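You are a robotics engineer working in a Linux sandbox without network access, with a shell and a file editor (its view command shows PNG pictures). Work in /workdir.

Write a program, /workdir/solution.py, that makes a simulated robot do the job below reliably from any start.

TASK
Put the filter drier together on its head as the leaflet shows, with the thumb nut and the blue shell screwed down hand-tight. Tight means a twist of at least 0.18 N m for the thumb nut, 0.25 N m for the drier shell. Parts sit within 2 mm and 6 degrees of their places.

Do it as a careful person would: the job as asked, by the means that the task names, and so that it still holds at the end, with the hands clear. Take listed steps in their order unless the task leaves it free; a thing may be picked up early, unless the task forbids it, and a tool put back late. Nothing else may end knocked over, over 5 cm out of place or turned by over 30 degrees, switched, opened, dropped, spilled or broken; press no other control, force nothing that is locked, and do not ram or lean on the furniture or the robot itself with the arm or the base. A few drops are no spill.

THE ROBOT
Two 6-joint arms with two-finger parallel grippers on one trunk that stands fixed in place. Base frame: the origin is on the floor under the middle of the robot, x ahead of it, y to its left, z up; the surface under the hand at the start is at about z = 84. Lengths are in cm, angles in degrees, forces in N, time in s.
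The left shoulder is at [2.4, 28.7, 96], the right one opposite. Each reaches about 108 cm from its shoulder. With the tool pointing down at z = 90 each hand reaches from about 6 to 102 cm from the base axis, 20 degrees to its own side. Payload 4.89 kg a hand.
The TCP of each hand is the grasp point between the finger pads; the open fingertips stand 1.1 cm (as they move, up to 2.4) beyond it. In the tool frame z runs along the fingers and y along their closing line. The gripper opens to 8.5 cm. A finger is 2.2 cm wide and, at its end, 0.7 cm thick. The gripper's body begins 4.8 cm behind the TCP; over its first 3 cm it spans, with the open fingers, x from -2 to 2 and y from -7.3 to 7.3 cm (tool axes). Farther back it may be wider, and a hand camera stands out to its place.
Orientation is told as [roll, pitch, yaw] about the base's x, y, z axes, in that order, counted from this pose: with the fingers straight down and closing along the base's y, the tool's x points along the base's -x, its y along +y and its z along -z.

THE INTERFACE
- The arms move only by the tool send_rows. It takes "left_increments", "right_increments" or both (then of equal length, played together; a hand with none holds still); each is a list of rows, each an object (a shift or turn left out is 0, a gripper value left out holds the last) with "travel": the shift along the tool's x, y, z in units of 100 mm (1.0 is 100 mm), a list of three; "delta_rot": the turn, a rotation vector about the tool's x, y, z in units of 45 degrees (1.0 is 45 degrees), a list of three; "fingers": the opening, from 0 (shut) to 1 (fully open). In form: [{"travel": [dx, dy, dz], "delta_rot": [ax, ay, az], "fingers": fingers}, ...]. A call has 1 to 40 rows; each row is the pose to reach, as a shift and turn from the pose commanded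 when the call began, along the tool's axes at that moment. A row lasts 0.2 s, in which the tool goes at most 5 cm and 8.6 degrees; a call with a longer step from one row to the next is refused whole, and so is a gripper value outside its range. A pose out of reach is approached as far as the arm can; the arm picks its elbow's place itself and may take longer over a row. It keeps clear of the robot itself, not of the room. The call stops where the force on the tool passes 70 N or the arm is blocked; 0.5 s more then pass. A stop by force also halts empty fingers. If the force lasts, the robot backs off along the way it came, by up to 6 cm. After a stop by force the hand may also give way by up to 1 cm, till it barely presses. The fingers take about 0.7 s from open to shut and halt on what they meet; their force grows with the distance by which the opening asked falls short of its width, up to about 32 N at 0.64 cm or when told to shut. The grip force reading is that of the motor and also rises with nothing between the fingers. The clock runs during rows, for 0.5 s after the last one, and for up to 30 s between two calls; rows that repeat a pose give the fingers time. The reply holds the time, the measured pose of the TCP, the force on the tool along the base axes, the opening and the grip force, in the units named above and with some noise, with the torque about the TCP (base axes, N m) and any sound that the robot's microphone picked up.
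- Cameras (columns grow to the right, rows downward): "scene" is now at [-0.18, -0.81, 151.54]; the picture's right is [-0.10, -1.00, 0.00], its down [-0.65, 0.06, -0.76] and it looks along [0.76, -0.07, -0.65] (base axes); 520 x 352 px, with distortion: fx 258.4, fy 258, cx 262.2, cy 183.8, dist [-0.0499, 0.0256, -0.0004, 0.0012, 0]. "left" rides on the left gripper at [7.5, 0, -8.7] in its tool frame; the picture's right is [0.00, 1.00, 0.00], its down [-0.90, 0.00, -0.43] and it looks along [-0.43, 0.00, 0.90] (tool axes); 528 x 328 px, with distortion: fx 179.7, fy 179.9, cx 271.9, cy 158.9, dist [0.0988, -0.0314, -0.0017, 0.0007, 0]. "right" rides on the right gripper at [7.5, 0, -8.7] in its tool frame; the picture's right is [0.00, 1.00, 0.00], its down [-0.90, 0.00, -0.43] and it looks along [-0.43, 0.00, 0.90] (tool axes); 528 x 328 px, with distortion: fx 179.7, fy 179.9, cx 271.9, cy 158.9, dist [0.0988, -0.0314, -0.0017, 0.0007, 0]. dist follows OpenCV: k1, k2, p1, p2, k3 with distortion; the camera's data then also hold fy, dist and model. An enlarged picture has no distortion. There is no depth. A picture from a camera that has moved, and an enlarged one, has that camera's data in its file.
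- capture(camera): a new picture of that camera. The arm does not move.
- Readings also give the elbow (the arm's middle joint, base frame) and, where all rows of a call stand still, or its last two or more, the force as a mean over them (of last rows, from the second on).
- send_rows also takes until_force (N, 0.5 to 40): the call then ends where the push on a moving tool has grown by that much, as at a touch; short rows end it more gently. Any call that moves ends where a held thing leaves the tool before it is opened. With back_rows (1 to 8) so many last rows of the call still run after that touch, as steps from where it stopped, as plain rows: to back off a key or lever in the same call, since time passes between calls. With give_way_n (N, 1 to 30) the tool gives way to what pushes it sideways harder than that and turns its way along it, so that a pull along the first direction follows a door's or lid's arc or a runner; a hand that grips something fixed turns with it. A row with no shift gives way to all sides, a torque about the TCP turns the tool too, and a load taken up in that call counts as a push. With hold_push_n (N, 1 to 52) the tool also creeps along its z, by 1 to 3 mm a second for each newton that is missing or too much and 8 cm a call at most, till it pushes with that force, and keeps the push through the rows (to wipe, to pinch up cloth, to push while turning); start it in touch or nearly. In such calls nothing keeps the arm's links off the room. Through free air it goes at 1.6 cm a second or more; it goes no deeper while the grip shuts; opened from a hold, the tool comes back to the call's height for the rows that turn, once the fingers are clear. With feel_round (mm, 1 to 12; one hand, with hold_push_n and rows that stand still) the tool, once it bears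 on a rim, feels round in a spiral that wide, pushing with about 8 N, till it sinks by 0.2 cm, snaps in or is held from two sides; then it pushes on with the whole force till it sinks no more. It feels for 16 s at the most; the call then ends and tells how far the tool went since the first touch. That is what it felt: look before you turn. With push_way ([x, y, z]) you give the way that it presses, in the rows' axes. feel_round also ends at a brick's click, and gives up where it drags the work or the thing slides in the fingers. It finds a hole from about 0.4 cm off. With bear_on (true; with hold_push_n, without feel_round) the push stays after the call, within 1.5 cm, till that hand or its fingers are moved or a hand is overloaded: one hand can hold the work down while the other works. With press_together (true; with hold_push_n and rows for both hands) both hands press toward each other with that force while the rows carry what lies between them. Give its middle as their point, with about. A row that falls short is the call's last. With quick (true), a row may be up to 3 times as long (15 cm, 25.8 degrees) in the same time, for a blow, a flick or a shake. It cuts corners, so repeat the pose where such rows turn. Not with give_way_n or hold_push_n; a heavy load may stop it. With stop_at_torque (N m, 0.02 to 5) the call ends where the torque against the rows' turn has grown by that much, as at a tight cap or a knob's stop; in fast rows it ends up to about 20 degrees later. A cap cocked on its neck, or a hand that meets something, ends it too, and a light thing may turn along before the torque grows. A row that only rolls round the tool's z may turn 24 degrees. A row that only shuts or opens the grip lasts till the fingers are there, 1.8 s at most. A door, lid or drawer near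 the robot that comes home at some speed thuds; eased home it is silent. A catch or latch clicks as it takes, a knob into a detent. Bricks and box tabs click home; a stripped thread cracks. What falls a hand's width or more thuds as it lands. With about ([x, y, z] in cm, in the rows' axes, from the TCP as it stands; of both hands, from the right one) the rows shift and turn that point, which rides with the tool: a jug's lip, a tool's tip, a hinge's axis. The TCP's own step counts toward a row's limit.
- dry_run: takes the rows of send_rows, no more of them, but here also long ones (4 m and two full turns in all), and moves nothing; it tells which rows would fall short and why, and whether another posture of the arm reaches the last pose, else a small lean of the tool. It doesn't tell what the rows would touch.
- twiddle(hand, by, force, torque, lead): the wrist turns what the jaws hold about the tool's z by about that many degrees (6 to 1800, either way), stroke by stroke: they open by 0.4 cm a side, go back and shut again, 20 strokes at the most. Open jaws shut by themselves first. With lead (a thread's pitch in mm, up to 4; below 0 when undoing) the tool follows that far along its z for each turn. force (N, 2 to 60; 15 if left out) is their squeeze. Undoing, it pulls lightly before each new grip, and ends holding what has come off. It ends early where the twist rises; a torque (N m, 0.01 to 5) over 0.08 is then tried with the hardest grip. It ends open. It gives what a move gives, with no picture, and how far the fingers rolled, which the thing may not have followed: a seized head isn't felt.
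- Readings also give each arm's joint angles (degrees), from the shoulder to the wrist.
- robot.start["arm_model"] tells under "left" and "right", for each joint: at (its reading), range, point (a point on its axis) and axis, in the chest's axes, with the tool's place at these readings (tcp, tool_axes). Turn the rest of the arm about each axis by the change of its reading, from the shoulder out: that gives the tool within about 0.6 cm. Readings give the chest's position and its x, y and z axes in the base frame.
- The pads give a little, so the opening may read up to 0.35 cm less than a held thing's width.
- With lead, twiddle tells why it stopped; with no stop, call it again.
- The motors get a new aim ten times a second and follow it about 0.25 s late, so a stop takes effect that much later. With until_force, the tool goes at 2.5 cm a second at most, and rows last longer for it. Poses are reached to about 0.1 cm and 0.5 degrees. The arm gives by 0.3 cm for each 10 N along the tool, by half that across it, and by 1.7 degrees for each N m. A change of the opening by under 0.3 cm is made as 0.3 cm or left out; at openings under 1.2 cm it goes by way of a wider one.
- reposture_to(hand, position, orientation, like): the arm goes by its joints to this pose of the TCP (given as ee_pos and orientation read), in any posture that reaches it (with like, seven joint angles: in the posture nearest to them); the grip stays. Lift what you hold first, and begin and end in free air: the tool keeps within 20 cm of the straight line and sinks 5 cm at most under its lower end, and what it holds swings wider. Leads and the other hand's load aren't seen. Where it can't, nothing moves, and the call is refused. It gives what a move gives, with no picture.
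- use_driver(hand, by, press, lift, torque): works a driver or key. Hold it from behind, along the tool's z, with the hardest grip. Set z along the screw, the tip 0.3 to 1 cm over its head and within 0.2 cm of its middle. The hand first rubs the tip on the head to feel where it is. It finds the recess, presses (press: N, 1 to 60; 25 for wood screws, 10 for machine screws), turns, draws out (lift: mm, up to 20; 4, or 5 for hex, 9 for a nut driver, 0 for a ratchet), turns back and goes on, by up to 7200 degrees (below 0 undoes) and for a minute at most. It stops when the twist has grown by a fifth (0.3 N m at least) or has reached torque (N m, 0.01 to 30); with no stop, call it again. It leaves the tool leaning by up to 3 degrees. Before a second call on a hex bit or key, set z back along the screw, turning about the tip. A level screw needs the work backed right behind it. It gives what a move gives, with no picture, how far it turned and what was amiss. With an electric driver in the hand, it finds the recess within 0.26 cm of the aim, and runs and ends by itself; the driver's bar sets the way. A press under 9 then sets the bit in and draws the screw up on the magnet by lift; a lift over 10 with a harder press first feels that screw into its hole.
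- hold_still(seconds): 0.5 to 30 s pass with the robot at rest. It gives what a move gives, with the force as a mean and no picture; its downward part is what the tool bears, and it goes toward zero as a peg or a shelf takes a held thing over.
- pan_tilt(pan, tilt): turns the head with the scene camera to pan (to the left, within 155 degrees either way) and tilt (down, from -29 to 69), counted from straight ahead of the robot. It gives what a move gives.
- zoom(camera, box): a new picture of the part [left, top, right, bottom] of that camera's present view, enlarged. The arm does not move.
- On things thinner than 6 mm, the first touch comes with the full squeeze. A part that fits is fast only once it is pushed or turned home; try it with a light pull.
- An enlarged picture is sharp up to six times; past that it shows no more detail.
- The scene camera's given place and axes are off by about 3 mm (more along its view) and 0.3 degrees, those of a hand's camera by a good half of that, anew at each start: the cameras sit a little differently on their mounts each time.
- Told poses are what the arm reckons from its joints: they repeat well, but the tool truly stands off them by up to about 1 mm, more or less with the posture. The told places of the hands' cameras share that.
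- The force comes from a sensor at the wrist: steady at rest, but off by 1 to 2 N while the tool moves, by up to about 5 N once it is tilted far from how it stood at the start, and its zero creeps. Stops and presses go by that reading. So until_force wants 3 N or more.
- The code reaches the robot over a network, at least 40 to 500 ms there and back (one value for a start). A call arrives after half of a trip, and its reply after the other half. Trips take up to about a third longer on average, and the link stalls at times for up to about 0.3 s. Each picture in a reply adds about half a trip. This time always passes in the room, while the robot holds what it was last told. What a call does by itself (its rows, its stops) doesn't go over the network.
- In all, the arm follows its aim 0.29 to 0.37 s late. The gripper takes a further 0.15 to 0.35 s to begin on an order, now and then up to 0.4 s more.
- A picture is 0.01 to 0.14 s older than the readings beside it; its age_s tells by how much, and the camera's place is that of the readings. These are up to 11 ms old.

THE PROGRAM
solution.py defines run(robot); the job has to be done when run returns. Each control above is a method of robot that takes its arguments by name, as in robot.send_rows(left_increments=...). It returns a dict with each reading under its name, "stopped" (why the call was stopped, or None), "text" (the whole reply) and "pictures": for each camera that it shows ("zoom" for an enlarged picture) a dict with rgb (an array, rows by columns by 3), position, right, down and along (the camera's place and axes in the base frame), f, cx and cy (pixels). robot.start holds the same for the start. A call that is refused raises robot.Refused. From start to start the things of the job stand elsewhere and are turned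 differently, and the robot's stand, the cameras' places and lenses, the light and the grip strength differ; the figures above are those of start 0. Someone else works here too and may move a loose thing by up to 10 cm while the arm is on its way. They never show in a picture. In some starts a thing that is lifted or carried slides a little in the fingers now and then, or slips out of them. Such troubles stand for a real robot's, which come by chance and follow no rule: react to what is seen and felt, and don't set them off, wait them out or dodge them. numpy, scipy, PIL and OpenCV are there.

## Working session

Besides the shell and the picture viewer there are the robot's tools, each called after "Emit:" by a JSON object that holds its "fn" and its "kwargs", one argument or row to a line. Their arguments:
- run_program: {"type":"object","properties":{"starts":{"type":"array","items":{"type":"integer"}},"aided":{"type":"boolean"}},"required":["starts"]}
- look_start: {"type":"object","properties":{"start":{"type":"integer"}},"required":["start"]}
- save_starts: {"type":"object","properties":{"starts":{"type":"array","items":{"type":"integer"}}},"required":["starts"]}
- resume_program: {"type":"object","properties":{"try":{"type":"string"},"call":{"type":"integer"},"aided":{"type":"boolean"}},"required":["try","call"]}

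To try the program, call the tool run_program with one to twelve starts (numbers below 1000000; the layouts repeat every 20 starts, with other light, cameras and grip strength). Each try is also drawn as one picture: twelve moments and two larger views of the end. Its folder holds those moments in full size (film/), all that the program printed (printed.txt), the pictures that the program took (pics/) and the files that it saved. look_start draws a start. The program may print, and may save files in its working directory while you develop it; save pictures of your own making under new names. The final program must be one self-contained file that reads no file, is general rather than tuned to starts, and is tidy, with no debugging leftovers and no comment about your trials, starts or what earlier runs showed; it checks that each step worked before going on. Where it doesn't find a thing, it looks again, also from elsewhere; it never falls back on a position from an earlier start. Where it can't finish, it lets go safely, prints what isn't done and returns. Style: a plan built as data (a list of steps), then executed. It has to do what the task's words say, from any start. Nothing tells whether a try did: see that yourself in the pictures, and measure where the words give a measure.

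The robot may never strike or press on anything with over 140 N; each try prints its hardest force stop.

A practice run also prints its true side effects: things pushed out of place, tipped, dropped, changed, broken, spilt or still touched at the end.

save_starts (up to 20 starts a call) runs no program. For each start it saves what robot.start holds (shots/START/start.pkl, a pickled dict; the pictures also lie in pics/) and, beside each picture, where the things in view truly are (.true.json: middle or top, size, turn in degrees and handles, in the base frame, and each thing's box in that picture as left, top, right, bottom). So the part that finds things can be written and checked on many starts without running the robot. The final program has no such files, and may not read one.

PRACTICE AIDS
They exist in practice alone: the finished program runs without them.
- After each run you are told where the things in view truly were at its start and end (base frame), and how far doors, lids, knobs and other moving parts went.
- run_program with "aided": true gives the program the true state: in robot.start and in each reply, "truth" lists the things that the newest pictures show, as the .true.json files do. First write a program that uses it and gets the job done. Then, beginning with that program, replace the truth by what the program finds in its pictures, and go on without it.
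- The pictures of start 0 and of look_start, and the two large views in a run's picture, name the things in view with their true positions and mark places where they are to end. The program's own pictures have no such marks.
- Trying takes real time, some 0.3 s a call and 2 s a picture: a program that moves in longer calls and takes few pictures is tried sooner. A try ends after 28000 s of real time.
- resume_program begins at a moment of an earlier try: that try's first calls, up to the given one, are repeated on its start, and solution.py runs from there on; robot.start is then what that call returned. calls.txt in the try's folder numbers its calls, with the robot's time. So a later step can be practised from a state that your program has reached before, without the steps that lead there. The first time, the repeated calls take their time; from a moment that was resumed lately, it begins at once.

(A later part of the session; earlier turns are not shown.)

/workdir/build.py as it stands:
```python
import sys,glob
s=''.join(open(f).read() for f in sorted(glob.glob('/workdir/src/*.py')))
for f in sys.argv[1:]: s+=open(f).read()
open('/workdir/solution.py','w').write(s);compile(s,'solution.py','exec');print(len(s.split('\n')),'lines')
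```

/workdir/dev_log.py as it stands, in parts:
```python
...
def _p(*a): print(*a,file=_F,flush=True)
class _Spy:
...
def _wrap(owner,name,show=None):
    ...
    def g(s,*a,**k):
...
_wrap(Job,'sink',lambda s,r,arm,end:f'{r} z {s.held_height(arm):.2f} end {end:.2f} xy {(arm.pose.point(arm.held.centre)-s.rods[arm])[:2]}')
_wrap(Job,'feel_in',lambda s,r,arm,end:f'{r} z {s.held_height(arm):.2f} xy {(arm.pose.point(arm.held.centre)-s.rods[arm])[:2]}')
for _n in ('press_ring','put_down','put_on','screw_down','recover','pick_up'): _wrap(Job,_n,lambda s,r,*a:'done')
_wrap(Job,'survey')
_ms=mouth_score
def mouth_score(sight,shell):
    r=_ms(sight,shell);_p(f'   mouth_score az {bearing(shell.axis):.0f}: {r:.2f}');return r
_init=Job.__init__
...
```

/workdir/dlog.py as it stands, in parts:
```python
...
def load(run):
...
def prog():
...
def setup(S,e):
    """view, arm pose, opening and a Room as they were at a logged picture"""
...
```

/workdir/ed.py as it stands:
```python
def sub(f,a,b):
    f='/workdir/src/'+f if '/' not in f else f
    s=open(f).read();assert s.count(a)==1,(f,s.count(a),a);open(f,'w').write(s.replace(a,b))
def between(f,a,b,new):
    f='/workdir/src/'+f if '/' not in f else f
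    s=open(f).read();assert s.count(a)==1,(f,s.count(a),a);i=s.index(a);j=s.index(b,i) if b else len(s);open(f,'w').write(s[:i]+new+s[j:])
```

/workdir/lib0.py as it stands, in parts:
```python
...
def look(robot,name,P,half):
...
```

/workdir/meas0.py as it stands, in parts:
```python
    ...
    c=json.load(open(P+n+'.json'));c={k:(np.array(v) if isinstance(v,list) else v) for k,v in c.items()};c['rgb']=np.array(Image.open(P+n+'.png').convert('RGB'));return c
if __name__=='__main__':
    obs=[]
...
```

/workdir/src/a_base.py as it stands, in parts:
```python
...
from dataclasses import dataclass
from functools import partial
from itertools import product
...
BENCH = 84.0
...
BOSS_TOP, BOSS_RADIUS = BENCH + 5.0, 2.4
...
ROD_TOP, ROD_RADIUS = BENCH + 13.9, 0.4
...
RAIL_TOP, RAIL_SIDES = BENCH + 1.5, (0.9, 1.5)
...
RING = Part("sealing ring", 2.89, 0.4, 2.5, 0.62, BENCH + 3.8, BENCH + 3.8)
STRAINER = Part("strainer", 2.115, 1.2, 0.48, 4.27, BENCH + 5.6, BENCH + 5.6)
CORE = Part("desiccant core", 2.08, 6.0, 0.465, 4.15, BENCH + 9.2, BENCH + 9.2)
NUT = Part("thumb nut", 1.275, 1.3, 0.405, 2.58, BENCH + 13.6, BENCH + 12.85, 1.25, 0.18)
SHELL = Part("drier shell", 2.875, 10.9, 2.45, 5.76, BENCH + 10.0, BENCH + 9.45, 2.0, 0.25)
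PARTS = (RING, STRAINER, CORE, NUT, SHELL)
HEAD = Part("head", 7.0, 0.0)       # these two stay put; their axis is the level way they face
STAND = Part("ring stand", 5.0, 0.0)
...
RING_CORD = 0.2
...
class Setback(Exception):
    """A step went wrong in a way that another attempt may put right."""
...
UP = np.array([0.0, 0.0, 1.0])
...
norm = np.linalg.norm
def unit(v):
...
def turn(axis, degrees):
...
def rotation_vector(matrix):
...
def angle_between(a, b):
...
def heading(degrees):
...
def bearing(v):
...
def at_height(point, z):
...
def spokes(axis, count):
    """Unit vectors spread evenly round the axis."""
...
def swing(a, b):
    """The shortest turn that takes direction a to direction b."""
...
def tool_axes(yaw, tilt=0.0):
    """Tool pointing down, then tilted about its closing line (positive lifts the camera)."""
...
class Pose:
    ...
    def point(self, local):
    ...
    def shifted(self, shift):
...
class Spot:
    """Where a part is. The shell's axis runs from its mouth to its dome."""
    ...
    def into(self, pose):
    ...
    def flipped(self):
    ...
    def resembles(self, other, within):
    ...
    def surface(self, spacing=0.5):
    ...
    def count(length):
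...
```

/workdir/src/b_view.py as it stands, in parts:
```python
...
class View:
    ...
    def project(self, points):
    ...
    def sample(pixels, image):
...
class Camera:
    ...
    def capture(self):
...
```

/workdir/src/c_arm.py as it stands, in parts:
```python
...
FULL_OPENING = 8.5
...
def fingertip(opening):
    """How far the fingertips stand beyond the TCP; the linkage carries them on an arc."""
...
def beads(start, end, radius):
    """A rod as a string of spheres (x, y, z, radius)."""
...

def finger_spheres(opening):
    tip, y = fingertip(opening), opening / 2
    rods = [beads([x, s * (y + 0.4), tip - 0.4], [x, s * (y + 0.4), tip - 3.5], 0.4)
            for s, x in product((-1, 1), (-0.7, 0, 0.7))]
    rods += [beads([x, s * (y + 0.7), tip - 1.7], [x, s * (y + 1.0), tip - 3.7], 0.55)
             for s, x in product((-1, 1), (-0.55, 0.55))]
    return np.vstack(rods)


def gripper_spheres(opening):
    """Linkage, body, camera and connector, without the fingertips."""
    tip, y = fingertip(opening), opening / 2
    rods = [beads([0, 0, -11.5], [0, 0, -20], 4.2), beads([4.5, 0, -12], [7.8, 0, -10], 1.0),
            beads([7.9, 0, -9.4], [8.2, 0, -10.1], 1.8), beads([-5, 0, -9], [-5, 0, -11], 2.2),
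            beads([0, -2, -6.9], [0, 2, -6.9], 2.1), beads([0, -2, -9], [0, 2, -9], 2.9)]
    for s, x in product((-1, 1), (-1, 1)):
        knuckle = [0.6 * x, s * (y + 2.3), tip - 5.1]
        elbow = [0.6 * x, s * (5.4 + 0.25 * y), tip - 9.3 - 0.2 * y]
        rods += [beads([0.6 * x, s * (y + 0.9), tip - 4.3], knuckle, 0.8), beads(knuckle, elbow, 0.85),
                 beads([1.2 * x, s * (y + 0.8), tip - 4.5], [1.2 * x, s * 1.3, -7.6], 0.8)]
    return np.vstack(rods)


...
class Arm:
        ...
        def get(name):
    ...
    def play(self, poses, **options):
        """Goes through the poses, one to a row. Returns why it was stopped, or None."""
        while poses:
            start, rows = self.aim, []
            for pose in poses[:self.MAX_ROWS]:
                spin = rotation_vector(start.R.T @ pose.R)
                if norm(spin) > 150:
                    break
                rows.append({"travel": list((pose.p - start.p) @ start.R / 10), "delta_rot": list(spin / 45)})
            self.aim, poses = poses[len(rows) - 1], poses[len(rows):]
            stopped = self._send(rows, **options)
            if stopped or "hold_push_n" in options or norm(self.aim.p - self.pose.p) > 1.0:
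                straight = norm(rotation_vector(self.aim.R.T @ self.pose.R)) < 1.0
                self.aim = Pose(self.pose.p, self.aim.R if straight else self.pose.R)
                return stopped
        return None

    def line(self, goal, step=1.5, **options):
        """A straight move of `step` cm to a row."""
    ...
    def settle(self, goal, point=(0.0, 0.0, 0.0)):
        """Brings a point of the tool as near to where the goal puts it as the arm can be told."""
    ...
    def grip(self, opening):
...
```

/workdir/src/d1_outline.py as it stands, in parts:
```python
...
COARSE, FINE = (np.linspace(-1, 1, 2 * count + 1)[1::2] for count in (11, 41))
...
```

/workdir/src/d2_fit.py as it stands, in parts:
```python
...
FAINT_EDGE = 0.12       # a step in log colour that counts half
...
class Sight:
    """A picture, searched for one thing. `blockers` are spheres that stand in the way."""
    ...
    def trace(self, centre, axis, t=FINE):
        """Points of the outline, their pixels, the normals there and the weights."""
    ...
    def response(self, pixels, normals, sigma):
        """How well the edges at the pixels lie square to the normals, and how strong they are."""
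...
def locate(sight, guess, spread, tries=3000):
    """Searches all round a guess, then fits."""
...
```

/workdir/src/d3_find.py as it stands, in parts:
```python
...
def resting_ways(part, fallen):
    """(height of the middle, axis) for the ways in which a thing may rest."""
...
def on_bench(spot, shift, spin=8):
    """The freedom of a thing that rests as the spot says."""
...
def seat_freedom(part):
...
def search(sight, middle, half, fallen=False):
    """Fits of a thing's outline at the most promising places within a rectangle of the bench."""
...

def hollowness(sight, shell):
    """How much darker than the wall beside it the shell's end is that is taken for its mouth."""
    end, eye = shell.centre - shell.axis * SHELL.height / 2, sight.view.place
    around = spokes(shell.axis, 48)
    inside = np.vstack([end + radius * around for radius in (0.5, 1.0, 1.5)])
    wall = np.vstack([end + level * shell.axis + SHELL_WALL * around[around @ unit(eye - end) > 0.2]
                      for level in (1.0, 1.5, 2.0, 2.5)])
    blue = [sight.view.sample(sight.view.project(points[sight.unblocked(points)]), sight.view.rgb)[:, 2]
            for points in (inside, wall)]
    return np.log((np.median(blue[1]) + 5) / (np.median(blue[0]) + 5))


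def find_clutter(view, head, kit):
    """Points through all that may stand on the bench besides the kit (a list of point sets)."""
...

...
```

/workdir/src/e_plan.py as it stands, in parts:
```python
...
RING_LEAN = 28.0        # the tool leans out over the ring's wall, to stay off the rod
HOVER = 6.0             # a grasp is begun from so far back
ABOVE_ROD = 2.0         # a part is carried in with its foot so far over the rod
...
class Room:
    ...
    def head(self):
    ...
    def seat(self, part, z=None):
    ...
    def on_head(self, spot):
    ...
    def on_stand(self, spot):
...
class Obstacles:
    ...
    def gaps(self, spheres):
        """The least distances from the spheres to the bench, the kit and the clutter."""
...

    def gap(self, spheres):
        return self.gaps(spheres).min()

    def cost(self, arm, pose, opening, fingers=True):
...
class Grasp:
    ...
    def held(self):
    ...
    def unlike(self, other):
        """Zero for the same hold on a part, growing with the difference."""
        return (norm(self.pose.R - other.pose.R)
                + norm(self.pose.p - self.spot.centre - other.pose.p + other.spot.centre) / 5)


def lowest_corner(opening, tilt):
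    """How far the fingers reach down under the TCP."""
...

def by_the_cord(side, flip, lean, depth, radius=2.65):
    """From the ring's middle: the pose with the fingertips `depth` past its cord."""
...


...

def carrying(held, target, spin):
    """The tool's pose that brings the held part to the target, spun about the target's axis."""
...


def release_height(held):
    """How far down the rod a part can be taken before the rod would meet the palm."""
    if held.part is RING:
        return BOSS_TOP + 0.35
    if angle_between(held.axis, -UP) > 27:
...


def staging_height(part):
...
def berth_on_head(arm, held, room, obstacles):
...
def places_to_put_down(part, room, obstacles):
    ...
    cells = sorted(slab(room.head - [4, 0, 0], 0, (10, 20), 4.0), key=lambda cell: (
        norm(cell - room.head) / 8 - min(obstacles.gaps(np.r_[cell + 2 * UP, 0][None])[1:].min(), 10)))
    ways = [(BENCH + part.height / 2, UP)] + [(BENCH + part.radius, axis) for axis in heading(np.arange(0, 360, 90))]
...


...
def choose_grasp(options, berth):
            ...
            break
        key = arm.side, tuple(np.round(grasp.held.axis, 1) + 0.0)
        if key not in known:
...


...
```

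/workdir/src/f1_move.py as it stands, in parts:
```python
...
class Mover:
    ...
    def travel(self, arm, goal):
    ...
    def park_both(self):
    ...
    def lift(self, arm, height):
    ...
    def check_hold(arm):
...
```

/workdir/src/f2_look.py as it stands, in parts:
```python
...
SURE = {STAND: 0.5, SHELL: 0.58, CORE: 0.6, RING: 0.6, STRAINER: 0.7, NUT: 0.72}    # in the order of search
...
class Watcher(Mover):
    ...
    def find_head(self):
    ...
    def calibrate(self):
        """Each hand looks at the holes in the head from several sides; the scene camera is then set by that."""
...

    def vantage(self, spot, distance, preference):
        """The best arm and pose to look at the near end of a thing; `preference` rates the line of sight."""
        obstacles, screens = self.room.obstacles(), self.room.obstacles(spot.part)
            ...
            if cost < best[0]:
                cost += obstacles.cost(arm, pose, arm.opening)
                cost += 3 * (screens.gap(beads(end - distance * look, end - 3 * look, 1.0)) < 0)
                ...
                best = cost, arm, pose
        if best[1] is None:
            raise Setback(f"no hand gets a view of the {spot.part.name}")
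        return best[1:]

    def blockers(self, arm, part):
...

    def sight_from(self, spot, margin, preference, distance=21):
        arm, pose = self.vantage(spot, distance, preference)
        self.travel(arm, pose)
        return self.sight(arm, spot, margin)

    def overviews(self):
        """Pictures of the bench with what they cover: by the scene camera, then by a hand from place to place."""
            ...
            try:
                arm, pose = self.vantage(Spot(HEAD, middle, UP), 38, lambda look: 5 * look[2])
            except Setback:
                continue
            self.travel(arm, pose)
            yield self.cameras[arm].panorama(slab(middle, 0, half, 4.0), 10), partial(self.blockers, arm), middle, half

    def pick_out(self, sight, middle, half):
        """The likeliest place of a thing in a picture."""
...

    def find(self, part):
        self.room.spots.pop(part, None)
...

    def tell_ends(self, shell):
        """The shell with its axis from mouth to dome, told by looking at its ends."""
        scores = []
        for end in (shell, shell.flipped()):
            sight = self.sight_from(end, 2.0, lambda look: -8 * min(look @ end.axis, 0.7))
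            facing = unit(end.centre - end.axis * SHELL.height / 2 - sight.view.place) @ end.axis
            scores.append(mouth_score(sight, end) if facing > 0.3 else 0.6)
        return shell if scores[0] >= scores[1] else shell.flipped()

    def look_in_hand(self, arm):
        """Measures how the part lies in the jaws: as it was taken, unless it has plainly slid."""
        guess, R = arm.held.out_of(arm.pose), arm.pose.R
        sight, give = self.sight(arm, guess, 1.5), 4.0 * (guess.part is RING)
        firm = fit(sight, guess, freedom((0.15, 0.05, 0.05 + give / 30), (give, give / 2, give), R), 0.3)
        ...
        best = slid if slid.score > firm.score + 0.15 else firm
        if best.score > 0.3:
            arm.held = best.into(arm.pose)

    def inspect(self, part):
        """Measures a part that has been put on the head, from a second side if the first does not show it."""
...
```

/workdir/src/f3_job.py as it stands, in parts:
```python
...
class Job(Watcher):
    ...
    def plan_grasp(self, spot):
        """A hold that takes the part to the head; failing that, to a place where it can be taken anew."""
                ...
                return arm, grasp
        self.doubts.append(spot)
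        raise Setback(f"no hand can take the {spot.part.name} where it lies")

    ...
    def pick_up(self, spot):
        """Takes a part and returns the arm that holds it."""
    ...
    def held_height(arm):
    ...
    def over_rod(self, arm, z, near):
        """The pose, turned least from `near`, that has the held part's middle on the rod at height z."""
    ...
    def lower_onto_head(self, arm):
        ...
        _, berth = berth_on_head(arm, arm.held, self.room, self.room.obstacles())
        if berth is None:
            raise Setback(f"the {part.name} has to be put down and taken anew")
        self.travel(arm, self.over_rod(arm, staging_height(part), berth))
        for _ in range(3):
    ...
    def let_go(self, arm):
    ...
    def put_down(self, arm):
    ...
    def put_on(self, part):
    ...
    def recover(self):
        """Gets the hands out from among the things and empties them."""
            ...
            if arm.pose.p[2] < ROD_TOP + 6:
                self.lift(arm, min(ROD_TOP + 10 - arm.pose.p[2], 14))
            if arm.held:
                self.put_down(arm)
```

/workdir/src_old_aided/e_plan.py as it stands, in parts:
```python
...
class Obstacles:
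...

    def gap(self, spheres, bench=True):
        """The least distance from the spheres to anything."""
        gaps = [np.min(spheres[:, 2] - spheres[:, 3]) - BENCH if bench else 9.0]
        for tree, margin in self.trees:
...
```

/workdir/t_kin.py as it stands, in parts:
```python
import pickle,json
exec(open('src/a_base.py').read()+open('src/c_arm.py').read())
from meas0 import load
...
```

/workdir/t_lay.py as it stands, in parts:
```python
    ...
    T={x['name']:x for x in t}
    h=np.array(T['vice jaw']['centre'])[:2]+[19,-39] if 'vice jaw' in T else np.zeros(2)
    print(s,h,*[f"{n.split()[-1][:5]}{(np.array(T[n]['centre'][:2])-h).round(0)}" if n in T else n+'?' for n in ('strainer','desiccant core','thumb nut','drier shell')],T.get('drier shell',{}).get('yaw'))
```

View /workdir/v/a.png

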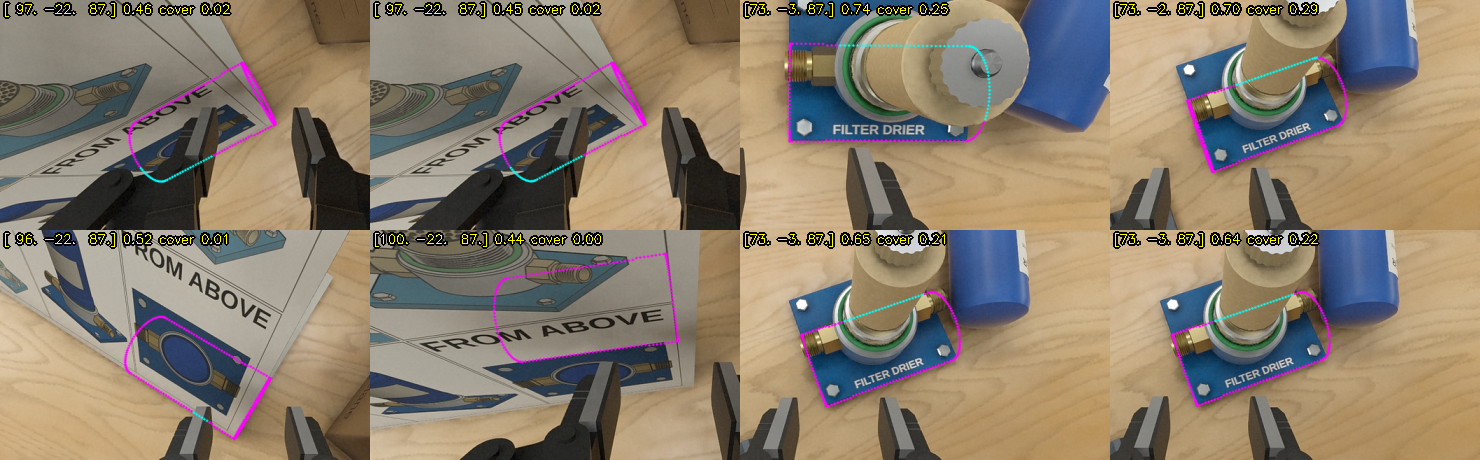

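```bash
cd /workdir && cat > t_a.py <<'E'
from dlog import *
S=prog();globals().update({k:v for k,v in vars(S).items() if not k.startswith('__')})
out=[]
for run in ['014_start1']+['015_start%d'%k for k in (2,3,6,8,9,11,12)]:
    seen=0
    for e in load(run)['log']:
        if 'tell_ends' in e['tag'] and seen<2:
            seen+=1
            v,pose,r,bl=setup(S,e);t=e['truth']['drier shell'];ax=heading(t['yaw']);g=r.spots[SHELL]
            if g.axis@(g.centre-v.place)<0: g=g.flipped()
            s=Sight(v,SHELL,bl(SHELL));a,b=(locate(s,x,on_bench(x,.4,3)) for x in(g,g.flipped()))
            _, pixels, normals, _ = s.trace(a.centre,a.axis);al,st=s.response(pixels[-len(FINE):],normals[-len(FINE):],1.0)
            end=a.centre-a.axis*SHELL.height/2;ar=spokes(a.axis,48)
            val=lambda P:np.log(v.sample(v.project(P),v.rgb)[:,2]+5)
            ins=np.vstack([end+q*ar for q in(.5,1,1.5)])
            out.append(('mouth' if ax@g.axis>0 else 'dome ',run[9:],'facing %.2f rim %.2f diff %.2f dark %.2f dark2 %.2f'%(unit(end-v.place)@a.axis,np.mean(al/(st+FAINT_EDGE**2)),a.score-b.score,np.median(val(end+2.66*ar))-np.median(val(ins)),np.median(val(end+2.66*ar)-val(end+2.1*ar)))))
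for o in sorted(out): print(*o)
E
python3 t_a.py
```

```text
dome  1 facing 0.46 rim 0.45 diff -0.13 dark -0.14 dark2 -0.04
dome  11 facing 0.45 rim 0.49 diff -0.10 dark -0.14 dark2 -0.05
dome  12 facing 0.45 rim 0.51 diff -0.07 dark 0.07 dark2 0.06
dome  2 facing 0.46 rim 0.52 diff -0.16 dark -0.29 dark2 -0.11
dome  3 facing 0.44 rim 0.51 diff -0.10 dark -0.02 dark2 -0.01
dome  6 facing 0.44 rim 0.54 diff -0.09 dark -0.12 dark2 -0.03
dome  8 facing 0.46 rim 0.59 diff -0.08 dark 0.04 dark2 0.04
dome  9 facing 0.43 rim 0.49 diff -0.08 dark -0.18 dark2 -0.08
mouth 1 facing 0.44 rim 0.96 diff 0.03 dark 0.44 dark2 0.55
mouth 11 facing 0.42 rim 0.92 diff 0.07 dark 0.21 dark2 0.45
mouth 12 facing 0.42 rim 0.94 diff 0.06 dark 0.44 dark2 0.49
mouth 2 facing 0.41 rim 0.78 diff 0.08 dark 0.54 dark2 0.59
mouth 3 facing 0.41 rim 0.96 diff -0.01 dark 0.25 dark2 0.39
mouth 6 facing 0.42 rim 0.95 diff 0.08 dark 0.42 dark2 0.57
mouth 8 facing 0.10 rim 0.80 diff 0.03 dark 0.14 dark2 0.08
mouth 9 facing 0.46 rim 0.88 diff 0.13 dark 0.39 dark2 0.43
```

```bash
cd /workdir && python3 - <<'E'
from ed import *
between('d3_find.py','def hollowness','def find_clutter','''def hollowness(sight, shell):
    """Above 0 where the end that is taken for the shell's mouth has an inner rim, and is darker within it."""
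    shell = locate(sight, shell, on_bench(shell, 0.4, 3))
    end, view = shell.centre - shell.axis * SHELL.height / 2, sight.view
    _, pixels, normals, _ = sight.trace(shell.centre, shell.axis)
    aligned, strength = sight.response(pixels[-len(FINE):], normals[-len(FINE):], 1.0)
    rim, within = (view.sample(view.project(end + radius * spokes(shell.axis, 48)), view.rgb)[:, 2] + 5
                   for radius in (SHELL.bore + 0.2, SHELL.bore - 0.35))
    signs = np.mean(aligned / (strength + FAINT_EDGE ** 2)) + np.median(np.log(rim / within))
    return (signs - 0.9) * np.clip(unit(end - view.place) @ shell.axis / 0.35, 0, 1)


''')
between('f2_look.py','    def tell_ends','    def look_in_hand','''    def tell_ends(self, shell):
        """The shell with its axis from mouth to dome, told by looking at one end or both."""
        verdict, side = 0.0, 0.0
        for _ in range(2):
            sight = self.sight_from(shell, 2.0, lambda look: (
                4 * side * look @ shell.axis - 8 * min(abs(look @ shell.axis), 0.7)))
            side = np.sign(shell.axis @ (shell.centre - sight.view.place))
            verdict += side * hollowness(sight, shell if side > 0 else shell.flipped())
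            if abs(verdict) > 0.25:
                break
        return shell if verdict > 0 else shell.flipped()

''')
sub('f2_look.py','cost += obstacles.cost(arm, pose, arm.opening)','cost += obstacles.cost(arm, pose, FULL_OPENING)')
sub('f2_look.py','''        arm, pose = self.vantage(spot, distance, preference)
        self.travel(arm, pose)
        return self.sight(arm, spot, margin)
''','''        return self.sight(self.go_and_look(spot, 21, preference), spot, margin)
''')
sub('f2_look.py','margin, preference, distance=21)','margin, preference)')
sub('f2_look.py','''    def vantage(self, spot, distance, preference):
        """The best arm and pose to look at the near end of a thing; `preference` rates the line of sight."""''','''    def go_and_look(self, spot, distance, preference):
        """Brings a hand's camera to face the near end of a thing; `preference` rates the line of sight."""''')
sub('f2_look.py','''        if best[1] is None:
            raise Setback(f"no hand gets a view of the {spot.part.name}")
        return best[1:]
''','''        _, arm, pose = best
        if arm is None:
            raise Setback(f"no hand gets a view of the {spot.part.name}")
        self.travel(arm, pose)
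        if arm.opening < FULL_OPENING - 0.5:
            arm.grip(FULL_OPENING)
        return arm
''')
sub('f2_look.py','''            try:
                arm, pose = self.vantage(Spot(HEAD, middle, UP), 38, lambda look: 5 * look[2])
            except Setback:
                continue
            self.travel(arm, pose)
''','''            arm = self.go_and_look(Spot(HEAD, middle, UP), 38, lambda look: 5 * look[2])
''')
between('f2_look.py','    def pick_out','    def find(self','''    def unlikelihood(self, spot, obstacles):
        """What speaks against a sighting: an earlier failure, or a place where the thing cannot well be."""
        room, part = self.room, spot.part
        against = 0.25 * sum(spot.resembles(old, 2.0) for old in self.doubts)
        against += max(norm(spot.centre - room.head) - 32, 0) / 60
        if room.on_head(spot) or part is STAND:
            return against
        if part is RING:
            return against + 0.15 * (STAND in room.spots and room.on_stand(spot) != (spot.centre[2] > RAIL_TOP))
        reach = 0.3 * part.height * spot.axis
        return against + 0.25 * (obstacles.gap(beads(spot.centre - reach, spot.centre + reach, 0.3 * part.radius),
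                                               bench=False) < 0)

    def pick_out(self, sight, middle, half):
        """The likeliest place of a thing in a picture."""
        part, obstacles = sight.part, self.room.obstacles(sight.part)
        found = search(sight, middle, half)
        if part in self.disturbed:
            found += search(sight, middle, half, fallen=True)
            found.append(locate(sight, self.room.seat(part), seat_freedom(part)))
        for spot in found:
            spot.score -= self.unlikelihood(spot, obstacles)
        return max(found, key=score_of, default=Spot(part, middle, UP))

    def survey(self, *wanted):
        """Brings the map up to date, looking from further places until the wanted things are surely seen."""
        self.park_both()
        room, plain, best = self.room, self.scene.capture(), {}
        sought = [part for part in SURE if part not in self.fitted and (part is not STAND or part not in room.spots)]
        for view, blockers, middle, half in self.overviews():
            for part in sought:
                spot = self.pick_out(Sight(view, part, blockers(part)), middle, half)
                if spot.score > best.get(part, 0.3 if part in wanted else SURE[part]):
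                    room.spots[part], best[part] = spot, spot.score
            sought = [part for part in sought if part in wanted and best.get(part, 0) < SURE[part]]
            if not sought or not len(room.clutter):
                room.clutter = find_clutter(plain, room.head, [spot.surface() for spot in room.spots.values()])
            if not sought:
                return

''')
sub('e_plan.py','''    def gap(self, spheres):
        return self.gaps(spheres).min()
''','''    def gap(self, spheres, bench=True):
        return self.gaps(spheres)[0 if bench else 1:].min()
''')
sub('e_plan.py','obstacles.gaps(np.r_[cell + 2 * UP, 0][None])[1:].min()','obstacles.gap(np.r_[cell + 2 * UP, 0][None], bench=False)')
between('e_plan.py','def by_the_cord','def carrying','''def by_the_cord(side, flip, lean, depth, radius=2.58):
    """From the ring's middle: the pose with the fingertips `depth` past its cord."""
    R = turn(heading(side + 90), lean) @ tool_axes(side + 90 + flip)
    return Pose(radius * heading(side) - (fingertip(0.6) - depth) * R[:, 2], R)


def ring_holds(spot, room):
    """By the wall, with the ends of the fingers; on the stand, where it juts out over the rails."""
    if room.on_stand(spot):
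        stand = room.spots[STAND]
        for side, skew, flip in product(bearing(stand.axis) + np.array([-90, 90]), (-15, 0, 15), (0, 180)):
            jut = heading(side) @ (spot.centre - stand.centre)
            yield by_the_cord(side + skew, flip, RING_LEAN, RING_DEPTH), 1.3, abs(skew) / 30 + 1.5 - min(jut, 0.3) * 5
    else:
        for side, flip, lean, depth in product(range(0, 360, 30), (0, 180), (RING_LEAN, 0), (RING_DEPTH, RING_CORD)):
            if depth > RING_CORD or not lean:
                yield by_the_cord(side, flip, lean, depth), 1.5, 6 * (RING_DEPTH - depth)


def standing_holds(part):
    for yaw, tilt, (slack, cost) in product(range(0, 360, 15), (0, 15, 30, 45, -20, -45), SLACKS):
        R = tool_axes(yaw, tilt)
        if part.height > 3:
            p = (part.height / 2 - 1.4) * UP - (fingertip(part.width) - 1.3) * R[:, 2]
        else:
            p = at_height(-(fingertip(part.width) - 1.1 * abs(np.tan(np.radians(tilt)))) * R[:, 2],
                          0.2 - part.height / 2 + lowest_corner(part.width, tilt))
        yield Pose(p, R), part.width + slack, cost + abs(tilt) / 30


def lying_holds(part, level):
    """Best slanted toward the end that is to go down, so that the part can be stood up."""
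    for flip, slant, share, (slack, cost) in product((0, 180), (45, 35, 25, 12, 0, -20, -40),
                                                     (0.16, 0.32, 0.0, -0.16, -0.32), SLACKS):
        R = tool_axes(bearing(level) + flip, -slant if flip else slant)
        height = max(lowest_corner(part.width, slant) + 0.3 - part.radius, 0.4)
        p = share * part.height * level - R[:, 2] * height / np.cos(np.radians(slant))
        yield Pose(p, R), part.width + slack, cost + (45 - slant) / 30 + flip / 180 + 4 * abs(share - 0.16)


def meets_gripper(held):
    """Whether a part in the jaws would touch anything but the fingers."""
    spheres, part = gripper_spheres(held.part.width), held.part
    along = (spheres[:, :3] - held.centre) @ held.axis
    radial = norm(spheres[:, :3] - held.centre - along[:, None] * held.axis, axis=1)
    outside = np.maximum([abs(along) - part.height / 2, radial - part.radius], 0)
    return np.any(norm(outside, axis=0) < spheres[:, 3] - 0.05)


def grasps(spot, room):
    """The holds are laid out for a part that rests square, and then tipped with it."""
    part = spot.part
    for end in [spot, spot.flipped()] if spot.lying and part not in (RING, SHELL) else [spot]:
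        square = np.sign(end.axis[2]) * UP
        if part is RING:
            holds = ring_holds(end, room)
        elif spot.lying:
            square = unit(end.axis * [1, 1, 0])
            holds = lying_holds(part, square)
        else:
            holds = standing_holds(part)
        tip = swing(square, end.axis)
        for pose, opening, cost in holds:
            grasp = Grasp(Pose(spot.centre + tip @ pose.p, tip @ pose.R), opening, cost, end)
            if not meets_gripper(grasp.held):
                yield grasp


''')
sub('e_plan.py','''HOVER = 6.0 ''','''RING_DEPTH = 0.65       # how far the fingertips reach past its cord, where there is room
SLACKS = ((1.9, 0.0), (0.8, 1.5))   # room between the open jaws and a part, and what so little of it costs
HOVER = 6.0 ''')
sub('e_plan.py','return BOSS_TOP + 0.35','return BOSS_TOP + 0.55')
sub('e_plan.py','''        return (norm(self.pose.R - other.pose.R)
''','''        return (norm(self.pose.R - other.pose.R) + abs(self.opening - other.opening) / 10
''')
sub('e_plan.py','key = arm.side, tuple(np.round(grasp.held.axis, 1) + 0.0)','key = arm.side, *np.round(grasp.held.axis, 1), *np.round(grasp.held.centre / 2)')
sub('c_arm.py','def finger_spheres','@lru_cache\ndef finger_spheres')
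sub('c_arm.py','def gripper_spheres','@lru_cache\ndef gripper_spheres')
sub('a_base.py','from functools import partial','from functools import lru_cache, partial')
sub('c_arm.py','''if stopped or "hold_push_n" in options or''','''if stopped or options.keys() & {"hold_push_n", "give_way_n"} or''')
sub('f2_look.py','''            arm.held = best.into(arm.pose)
''','''            arm.held = Spot(guess.part, best.centre, guess.axis if guess.part is RING else best.axis).into(arm.pose)
''')
sub('f3_job.py','''        self.doubts.append(spot)
        raise Setback(f"no hand can take''','''        raise Setback(f"no hand can take''')
sub('f3_job.py','''        if berth is None:
            raise Setback(f"the {part.name} has to be put down and taken anew")''','''        if berth is None:
            self.put_down(arm)
            raise Setback(f"the {part.name} was put down, to be taken anew")''')
sub('f3_job.py','''                self.lift(arm, min(ROD_TOP + 10 - arm.pose.p[2], 14))
''','''                self.lift(arm, 13 if norm((arm.pose.p - self.room.head)[:2]) < 6 else 5)
''')
sub('./dev_log.py','''_ms=mouth_score
def mouth_score(sight,shell):
    r=_ms(sight,shell);_p(f'   mouth_score az''','''_ms=hollowness
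def hollowness(sight,shell):
    r=_ms(sight,shell);_p(f'   hollowness az''')
sub('./dev_log.py','''- s.rods[arm])[:2]}')
_wrap(Job,'feel_in\''''.replace('- s','-s'),'''-s.rods[arm])[:2]} F {arm.force} M {arm.moment}')
_wrap(Job,'feel_in\'''')
E
cat > t_mc.py <<'E'
from dlog import *
import sys,json,time
S=prog();globals().update({k:v for k,v in vars(S).items() if not k.startswith('__')})
class R:
    def __init__(s,k): s.start=pickle.load(open(f'shots/{k}/start.pkl','rb'))
d=load('015_start3');e=[e for e in d['log'] if e['kind']=='capture' and 'survey' in e['tag']][1];v,_,r0,_=setup(S,e)
CL=find_clutter(v,r0.head,[s.surface() for s in r0.spots.values()])-r0.head*[1,1,0]
def room(k):
    t=json.load(open(f'shots/{k}/pics/000_scene.true.json'));t=t if isinstance(t,list) else t['things'];T={x['name']:x for x in t}
    j=Job(R(k));h=at_height(np.array(T['vice jaw']['centre'])+[19,-39,0],BENCH);j.rods={a:h for a in j.arms};r=j.room
    r.spots={HEAD:Spot(HEAD,h,heading(0.)),STAND:Spot(STAND,h+[-9,14,0],heading(0.))};r.clutter=CL+h*[1,1,0]
    for p in PARTS:
        if p.name in T: r.spots[p]=Spot(p,np.array(T[p.name]['centre'],float),heading(float(T[p.name]['yaw'])) if p is SHELL else UP)
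    return j
def plan(j,spot):
    try: arm,g=j.plan_grasp(spot)
    except Setback: return 'NONE'
    c,b=berth_on_head(arm,g.held,j.room,j.room.obstacles(spot.part))
    return ('' if b else 'relay ')+f'{arm.side[0]}{angle_between(g.pose.R[:,2],-UP):.0f}/{g.cost:.1f}/{j.room.obstacles(spot.part,STAND).cost(arm,g.pose,g.opening):.1f}/{c:.1f}'
if __name__=='__main__':
  if sys.argv[1]=='lay':
    for k in range(20):
        j=room(k);out=[];t0=time.time()
        for p in PARTS:
            out.append(plan(j,j.room.spots[p]) if p in j.room.spots else '?');j.room.spots[p]=j.room.seat(p,p.home)
        print(k,*out,'%.0fs'%(time.time()-t0),sep='  ')
  else:
    rng=np.random.default_rng(1)
    for p,fallen in ((RING,1),(STRAINER,0),(CORE,0),(CORE,1),(NUT,0),(NUT,1),(SHELL,0),(SHELL,1)):
        res=[];bad=[]
        while len(res)<int(sys.argv[2]):
            j=room(rng.integers(20));r=j.room
            for q in PARTS[:PARTS.index(p)]: r.spots[q]=r.seat(q,q.home)
            ways=resting_ways(p,bool(fallen));z,ax=ways[rng.integers(len(ways))];off=rng.uniform(-1,1,2)*[19,26]*rng.uniform(.3,1)
            s=Spot(p,at_height(r.head[:2]+off,z),ax*(-1 if p is SHELL and fallen and rng.random()<.5 else 1))
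            if r.obstacles(p).gaps(np.insert(s.surface(),3,0,axis=1))[1]<.2 or r.obstacles(p).gaps(np.insert(s.surface(),3,0,axis=1))[2]<0: continue
            r.spots[p]=s;res.append(plan(j,s))
            if res[-1]=='NONE': bad.append((off.round().tolist(),int(bearing(s.axis)),round(r.obstacles(p).gaps(np.insert(s.surface(),3,0,axis=1))[1],1)))
        print(p.name,fallen,'none',res.count('NONE'),'relay',sum('relay' in x for x in res),bad,flush=True)
E
python3 build.py dev_log.py; python3 t_mc.py lay
```

```text
1740 lines
0  r28/0.5/0.0/1.5  l20/0.7/0.0/0.6  r20/0.7/0.0/0.0  r0/0.0/0.0/0.0  r45/0.0/0.0/0.0  8s
1  r28/1.5/0.0/1.5  r30/1.0/0.0/0.1  l0/0.0/0.0/0.0  r0/0.0/0.0/0.0  r45/0.0/0.0/0.0  12s
2  r28/0.0/0.0/1.5  r30/1.0/0.0/0.2  r0/0.0/0.0/0.0  l0/0.0/0.0/0.0  l45/0.0/0.0/0.0  14s
3  r28/1.5/0.0/1.5  r20/0.7/0.0/0.6  l0/0.0/0.0/0.1  r0/0.0/0.0/0.0  r25/2.6/0.0/0.4  12s
4  r28/0.5/0.0/1.5  r30/1.0/0.0/0.1  l0/0.0/0.0/0.0  l0/0.0/0.0/0.0  r25/0.7/0.0/0.0  12s
5  r28/2.0/0.5/1.5  l30/1.0/0.0/0.1  l0/0.0/0.0/0.0  r0/0.0/0.0/0.0  r35/0.3/0.0/0.0  15s
6  r28/1.5/0.0/1.5  r30/1.0/0.0/0.2  r0/0.0/0.0/0.0  r0/0.0/0.1/0.0  r25/1.9/0.0/0.1  12s
7  r28/3.5/0.0/1.5  l30/1.0/0.0/0.2  l0/0.0/0.0/0.0  l20/0.7/0.1/0.0  l45/0.0/0.0/0.0  11s
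8  r28/1.5/0.0/1.5  r20/0.7/0.0/0.6  l20/0.7/0.0/0.0  r0/0.0/0.0/0.0  r45/0.0/0.0/0.0  8s
9  r28/0.0/0.0/1.5  l30/1.0/0.0/0.1  l0/0.0/0.0/0.0  l0/0.0/0.0/0.0  r45/0.0/0.0/0.0  11s
10  r28/2.0/0.0/1.5  l30/1.0/0.0/0.1  r0/0.0/0.0/0.0  l0/0.0/0.2/0.0  l25/0.7/0.1/0.0  12s
11  r28/0.0/0.0/1.6  l20/0.7/0.0/0.6  l0/0.0/0.0/0.0  r0/0.0/0.0/0.0  r35/0.3/0.0/0.0  12s
12  r28/0.0/0.0/1.5  r30/1.0/0.0/0.3  l20/0.7/0.0/0.0  r0/0.0/0.0/0.0  l45/0.0/0.0/0.0  11s
13  r28/1.5/0.0/1.5  l30/1.0/0.0/0.1  r0/0.0/0.0/0.0  r0/0.0/0.0/0.0  r25/0.7/0.0/0.0  9s
14  r28/4.5/0.0/1.5  r20/0.7/0.0/0.6  l0/0.0/0.0/0.0  l0/0.0/0.0/0.0  l45/0.0/0.0/0.0  10s
15  r28/0.0/0.2/1.5  r30/1.0/0.0/0.2  l0/0.0/0.0/0.0  r0/0.0/0.3/0.0  r12/1.7/0.7/1.0  11s
16  l28/2.0/4.1/1.5  l20/0.7/0.0/0.6  l0/0.0/0.0/0.4  l0/0.0/0.0/0.5  r25/0.7/0.0/0.0  10s
17  r28/0.0/0.0/1.5  r30/1.0/0.0/0.0  r0/0.0/0.0/0.0  r0/0.0/0.0/0.0  r12/1.1/0.0/1.6  10s
18  l28/2.0/0.0/1.5  l30/1.0/0.0/0.1  l0/0.0/0.0/0.0  l0/0.0/0.0/0.0  r45/0.0/0.0/0.0  12s
19  r28/1.5/0.0/1.5  r20/0.7/0.0/0.6  r0/0.0/0.0/0.0  r0/0.0/0.0/0.0  r0/3.1/0.1/1.5  10s
```

```bash
cd /workdir && time python3 t_mc.py mc 30
```

```text
sealing ring 1 none 7 relay 23 [([-9.0, -10.0], 0, np.float64(0.2)), ([4.0, 1.0], 0, np.float64(0.6)), ([3.0, 10.0], 0, np.float64(0.2)), ([0.0, 5.0], 0, np.float64(0.6)), ([-0.0, 12.0], 0, np.float64(0.3)), ([-3.0, -4.0], 0, np.float64(0.6)), ([4.0, 4.0], 0, np.float64(0.6))]
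strainer 0 none 0 relay 0 []
desiccant core 0 none 0 relay 0 []
desiccant core 1 none 0 relay 0 []
thumb nut 0 none 4 relay 0 [([4.0, 2.0], 0, np.float64(0.2)), ([6.0, -2.0], 0, np.float64(0.2)), ([4.0, 4.0], 0, np.float64(0.2)), ([-4.0, 4.0], 0, np.float64(0.2))]
thumb nut 1 none 5 relay 0 [([6.0, -7.0], 40, np.float64(0.5)), ([6.0, -0.0], 110, np.float64(0.2)), ([0.0, -8.0], 130, np.float64(0.2)), ([4.0, 8.0], 170, np.float64(0.8)), ([-4.0, -7.0], 0, np.float64(0.2))]
drier shell 0 none 0 relay 0 []
drier shell 1 none 0 relay 18 []
real	8m43.726s
user	8m42.828s
sys	0m0.936s
```

```bash
cd /workdir && python3 - <<'E'
from ed import *
sub('e_plan.py','abs(skew) / 30 + 1.5 - min(jut, 0.3) * 5','abs(skew) / 30 + 1.5 * max(0.2 - jut, 0)')
E
cat > x_ring.py <<'E'

def _dev(robot):
    global by_the_cord,places_to_put_down
    j=Job(robot);j.find_head();j.survey(STAND,*PARTS);j.calibrate();btc=by_the_cord;ptp=places_to_put_down
    def trial(name,flat=False):
        global places_to_put_down
        _p('== TRIAL',name)
        try:
            spot=j.room.spots.get(RING) or j.find(RING)
            arm=j.pick_up(spot);j.look_in_hand(arm)
            arm.line(arm.aim.shifted([0,3,3]),3);arm.line(arm.aim.shifted([0,-3,-3]),3);j.check_hold(arm);j.look_in_hand(arm)
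            places_to_put_down=(lambda part,room,ob:[Spot(RING,at_height(room.head+[-14,-1,0],BENCH+1.0),UP)]) if flat else ptp
            j.put_down(arm);places_to_put_down=ptp
            j.disturbed.add(RING);j.find(RING)
        except Setback as e:
            j.disturbed.add(RING);j.recover();j.room.spots.pop(RING,None)
    for bias in (0,.25,-.25,.15):
        by_the_cord=lambda side,flip,lean,depth,radius=2.58:btc(side,flip,lean,depth,radius+bias)
        trial(f'stand bias {bias}',bias==.15)
    by_the_cord=btc
    for k in range(4): trial(f'flat {k}',k<3)
    j.put_on(RING)
    for part,off in ((STRAINER,[.2,0,0]),(CORE,[.15,.1,0])):
        arm=j.pick_up(j.find(part));j.look_in_hand(arm)
        _,berth=berth_on_head(arm,arm.held,j.room,j.room.obstacles())
        j.travel(arm,j.over_rod(arm,staging_height(part),berth));j.look_in_hand(arm)
        for give in (None,2):
            entry=ROD_TOP+part.height/2
            arm.settle(j.over_rod(arm,entry+.4,arm.pose),arm.held.centre);_p('== free',arm.force,arm.moment)
            arm.line(arm.aim.shifted(-1.4*UP),.15,until_force=5);arm.line(arm.aim.shifted(off));_p('   in',j.held_height(arm),arm.force,arm.moment)
            end=release_height(arm.held);R0=arm.pose.R
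            st=arm.line(arm.aim.shifted((end+.3-j.held_height(arm))*UP),.5,until_force=5,**({'give_way_n':give} if give else {}))
            _p('   give',give,st,'z',j.held_height(arm),'end',end,'xy',(arm.pose.point(arm.held.centre)-j.rods[arm])[:2],arm.force,arm.moment,'turn',rotation_vector(R0.T@arm.pose.R))
            if not give: j.lift(arm,staging_height(part)-j.held_height(arm))
        j.let_go(arm);j.inspect(part);j.fitted.add(part)
E
python3 build.py dev_log.py x_ring.py
```

```text
1775 lines
```

Emit:
{"fn": "run_program", "kwargs": {
  "starts": [9],
  "aided": true
}}

```text
start 9: the program ran to its end; ended at 292 s after 170 calls; force stops 0; side effects: none; picture: runs/016_start9/film.png
truly, at the start (base frame, cm): sealing ring middle [51.3, 10.5, 85.7], turned -87.0 degrees; strainer middle [53.6, 20.3, 84.6], turned -124.0 degrees; desiccant core middle [67.2, 0.5, 87.0], turned 133.0 degrees; thumb nut middle [59.6, 7.1, 84.7], turned 113.0 degrees; drier shell middle [53.3, -13.5, 86.9], turned -42.0 degrees; vice jaw middle [41.0, 36.0, 91.0], slid to 0.0 (shut 0.0, open 8.0); vice screw bar middle [33.5, 36.0, 88.6], turned to 0.0 degrees (shut 0.0, open 200.0); left carton flap middle [76.3, -42.5, 108.1], turned to 100.0 degrees (shut 0.0, open 190.0)
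truly, at the end (base frame, cm): sealing ring middle [60.0, -3.0, 87.8], turned -43.0 degrees; strainer middle [53.9, 17.9, 84.6], turned -137.0 degrees; desiccant core middle [67.2, 0.5, 87.0], turned 133.0 degrees; thumb nut middle [59.6, 7.1, 84.7], turned 113.0 degrees; drier shell middle [53.3, -13.5, 86.9], turned -42.0 degrees; vice jaw middle [41.0, 36.0, 91.0], slid to 0.0 (shut 0.0, open 8.0); leaflet middle [84.2, 3.5, 97.3], turned -97.0 degrees; vice screw bar middle [33.5, 36.0, 88.6], turned to 0.0 degrees (shut 0.0, open 200.0); left carton flap middle [76.3, -42.5, 108.1], turned to 100.0 degrees (shut 0.0, open 190.0)
truly, parts that move: vice jaw slides from 0 (shut) to 80 (open) mm: 0 at the start, 0 to 0 on the way, 0 at the end; vice screw bar turns from 0 (shut) to 200 (open) degrees: 0 at the start, 0 to 0 on the way, 0 at the end; left carton flap turns from 0 (shut) to 190 (open) degrees: 100 at the start, 100 to 100 on the way, 100 at the end; back carton flap turns from 0 (shut) to 190 (open) degrees: 104 at the start, 104 to 104 on the way, 104 at the end
Traceback (most recent call last):
  File "solution.py", line 1735, in run
    try: (globals().get('_dev') or _run)(spy)
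         ~~~~~~~~~~~~~~~~~~~~~~~~~~~~~~~^^^^^
  File "solution.py", line 1765, in _dev
    j.travel(arm,j.over_rod(arm,staging_height(part),berth));j.look_in_hand(arm)
    ~~~~~~~~^^^^^^^^^^^^^^^^^^^^^^^^^^^^^^^^^^^^^^^^^^^^^^^^
  File "solution.py", line 1181, in travel
    self.drive(arm, goal)
    ~~~~~~~~~~^^^^^^^^^^^
  File "solution.py", line 1185, in drive
    self.check_hold(arm)
    ~~~~~~~~~~~~~~~^^^^^
  File "solution.py", line 1206, in check_hold
    raise Setback(f"the {part.name} slipped out of the fingers")
<run_path>.Setback: the strainer slipped out of the fingers
```

```bash
cd /workdir && grep -v "pick_out\|: done\|look_for\|calibrate" runs/016_start9/detail.txt | cut -c1-190
```

```text
== TRIAL stand bias 0
41-41 t=80 plan_grasp ring: right tilt 28 cost 0.0
43-44 t=89 look_at r ring: [51.33 10.45 85.7 ] tilt 0 az 0 sc 0.90 | err [ 0.03 -0.05 -0.  ] tilt 0 yaw -87.0
52-53 t=102 look_in_hand r: [51.36 10.35 89.87] tilt 0 az -63 sc 0.00 | err [ 0.06 -0.05  0.07] tilt 5 yaw -88.0 open 0.67
55-56 t=105 look_in_hand r: [51.3  10.35 89.91] tilt 0 az -63 sc 0.00 | err [ 0.1  -0.05  0.11] tilt 5 yaw -88.0 open 0.67
      [58 t=112] send_rows: stopped in row 20 (right hand): the force on the tool changed by as much as
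60-68 t=122 find ring: [52.4  11.24 84.2 ] tilt 0 az 0 sc 0.86 | err [ 1.3   0.14 -1.5 ] tilt 0 yaw -73.0
== TRIAL stand bias 0.25
68-68 t=122 plan_grasp ring !! no hand can take the sealing ring where it lies
== TRIAL stand bias -0.25
68-75 t=122 find ring: [52.4  11.22 84.2 ] tilt 0 az 0 sc 0.85 | err [ 1.3   0.12 -1.5 ] tilt 0 yaw -73.0
75-75 t=122 plan_grasp ring !! no hand can take the sealing ring where it lies
== TRIAL stand bias 0.15
75-82 t=122 find ring: [52.4  11.23 84.2 ] tilt 0 az 0 sc 0.86 | err [ 1.3   0.13 -1.5 ] tilt 0 yaw -73.0
82-82 t=122 plan_grasp ring !! no hand can take the sealing ring where it lies
== TRIAL flat 0
82-89 t=122 find ring: [52.39 11.24 84.2 ] tilt 0 az 0 sc 0.86 | err [ 1.29  0.14 -1.5 ] tilt 0 yaw -73.0
89-89 t=122 plan_grasp ring !! no hand can take the sealing ring where it lies
== TRIAL flat 1
89-96 t=122 find ring: [52.4  11.24 84.2 ] tilt 0 az 0 sc 0.86 | err [ 1.3   0.14 -1.5 ] tilt 0 yaw -73.0
96-96 t=122 plan_grasp ring !! no hand can take the sealing ring where it lies
== TRIAL flat 2
96-103 t=122 find ring: [52.4  11.23 84.2 ] tilt 0 az 0 sc 0.86 | err [ 1.3   0.13 -1.5 ] tilt 0 yaw -73.0
103-103 t=122 plan_grasp ring !! no hand can take the sealing ring where it lies
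== TRIAL flat 3
103-110 t=122 find ring: [52.4  11.23 84.2 ] tilt 0 az 0 sc 0.85 | err [ 1.3   0.13 -1.5 ] tilt 0 yaw -73.0
110-110 t=122 plan_grasp ring !! no hand can take the sealing ring where it lies
110-117 t=122 find ring: [52.4  11.23 84.2 ] tilt 0 az 0 sc 0.86 | err [ 1.3   0.13 -1.5 ] tilt 0 yaw -73.0
117-122 t=200 measure_freely ring: [51.12 11.11 85.69] tilt 2 az 83 sc 0.90 | err [ 0.02  0.01 -0.01] tilt 0 yaw -73.0
122-122 t=200 plan_grasp ring: right tilt 30 cost 0.0
126-127 t=216 look_at r ring: [51.16 11.11 85.68] tilt 2 az 83 sc 0.74 | err [ 0.06  0.01 -0.02] tilt 0 yaw -73.0
135-136 t=229 look_in_hand r: [51.22 11.21 89.8 ] tilt 2 az 75 sc 0.00 | err [0.02 0.11 0.  ] tilt 4 yaw -72.0 open 0.67
137-138 t=233 look_in_hand r: [ 60.02  -3.11 100.09] tilt 0 az 165 sc 0.00 | err [ 0.02  0.09 -0.01] tilt 2 yaw -42.0 open 0.67
141-144 t=246 sink r: True z 89.54 end 89.55 xy [0.04 0.01] F [ 0.9 -0.7  2.1] M [-0.06  0.08 -0.05]
146-149 t=256 inspect ring: [60.09 -3.04 87.7 ] tilt 0 az 32 sc 0.51 | err [ 0.09 -0.04 -0.1 ] tilt 0 yaw -43.0
149-157 t=261 find strainer: [53.64 20.19 84.6 ] tilt 0 az 0 sc 0.82 | err [ 0.04 -0.11  0.  ] tilt 0 yaw -124.0
157-157 t=261 plan_grasp strainer: left tilt 30 cost 1.0
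159-160 t=276 look_at l strainer: [53.67 20.34 84.6 ] tilt 0 az 0 sc 0.86 | err [0.07 0.04 0.  ] tilt 0 yaw -124.0
168-169 t=290 look_in_hand l: [53.62 20.39 88.65] tilt 0 az 56 sc 0.00 | err [ 0.02 -0.01  0.05] tilt 0 yaw -124.0 open 4.29
      [170 t=292] send_rows: stopped in row 6 (left hand): the held thing left the tool; the commanded p
calls 170 cpu 85
```

```bash
cd /workdir && python3 - <<'E'
from ed import *
sub('f2_look.py','''            return against + 0.15 * (STAND in room.spots and room.on_stand(spot) != (spot.centre[2] > RAIL_TOP))
''','''            over_stand = STAND not in room.spots or norm((spot.centre - room.spots[STAND].centre)[:2]) < 3.0
            return against + 0.15 * (over_stand != (spot.centre[2] > RAIL_TOP))
''')
sub('f2_look.py','''        if best.score > 0.3:
            arm.held = Spot(guess.part, best.centre, guess.axis if guess.part is RING else best.axis).into(arm.pose)
''','''        if guess.part is RING:      # it is dropped on, so its tilt matters less than the tool's lean
            best.axis = guess.axis
        if best.score > 0.3:
            arm.held = best.into(arm.pose)
''')
s=open('x_ring.py').read()
s=s.replace('''    for part,off in ((STRAINER,[.2,0,0]),(CORE,[.15,.1,0])):
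''','''    def giving(part,off):
''')+'''    for part,off in ((STRAINER,[.2,0,0]),(CORE,[.15,.1,0])):
        for _ in range(3):
            try: giving(part,off);break
            except Setback: j.recover()
'''
open('x_ring.py','w').write(s)
E
python3 build.py dev_log.py x_ring.py
```

```text
1782 lines
```

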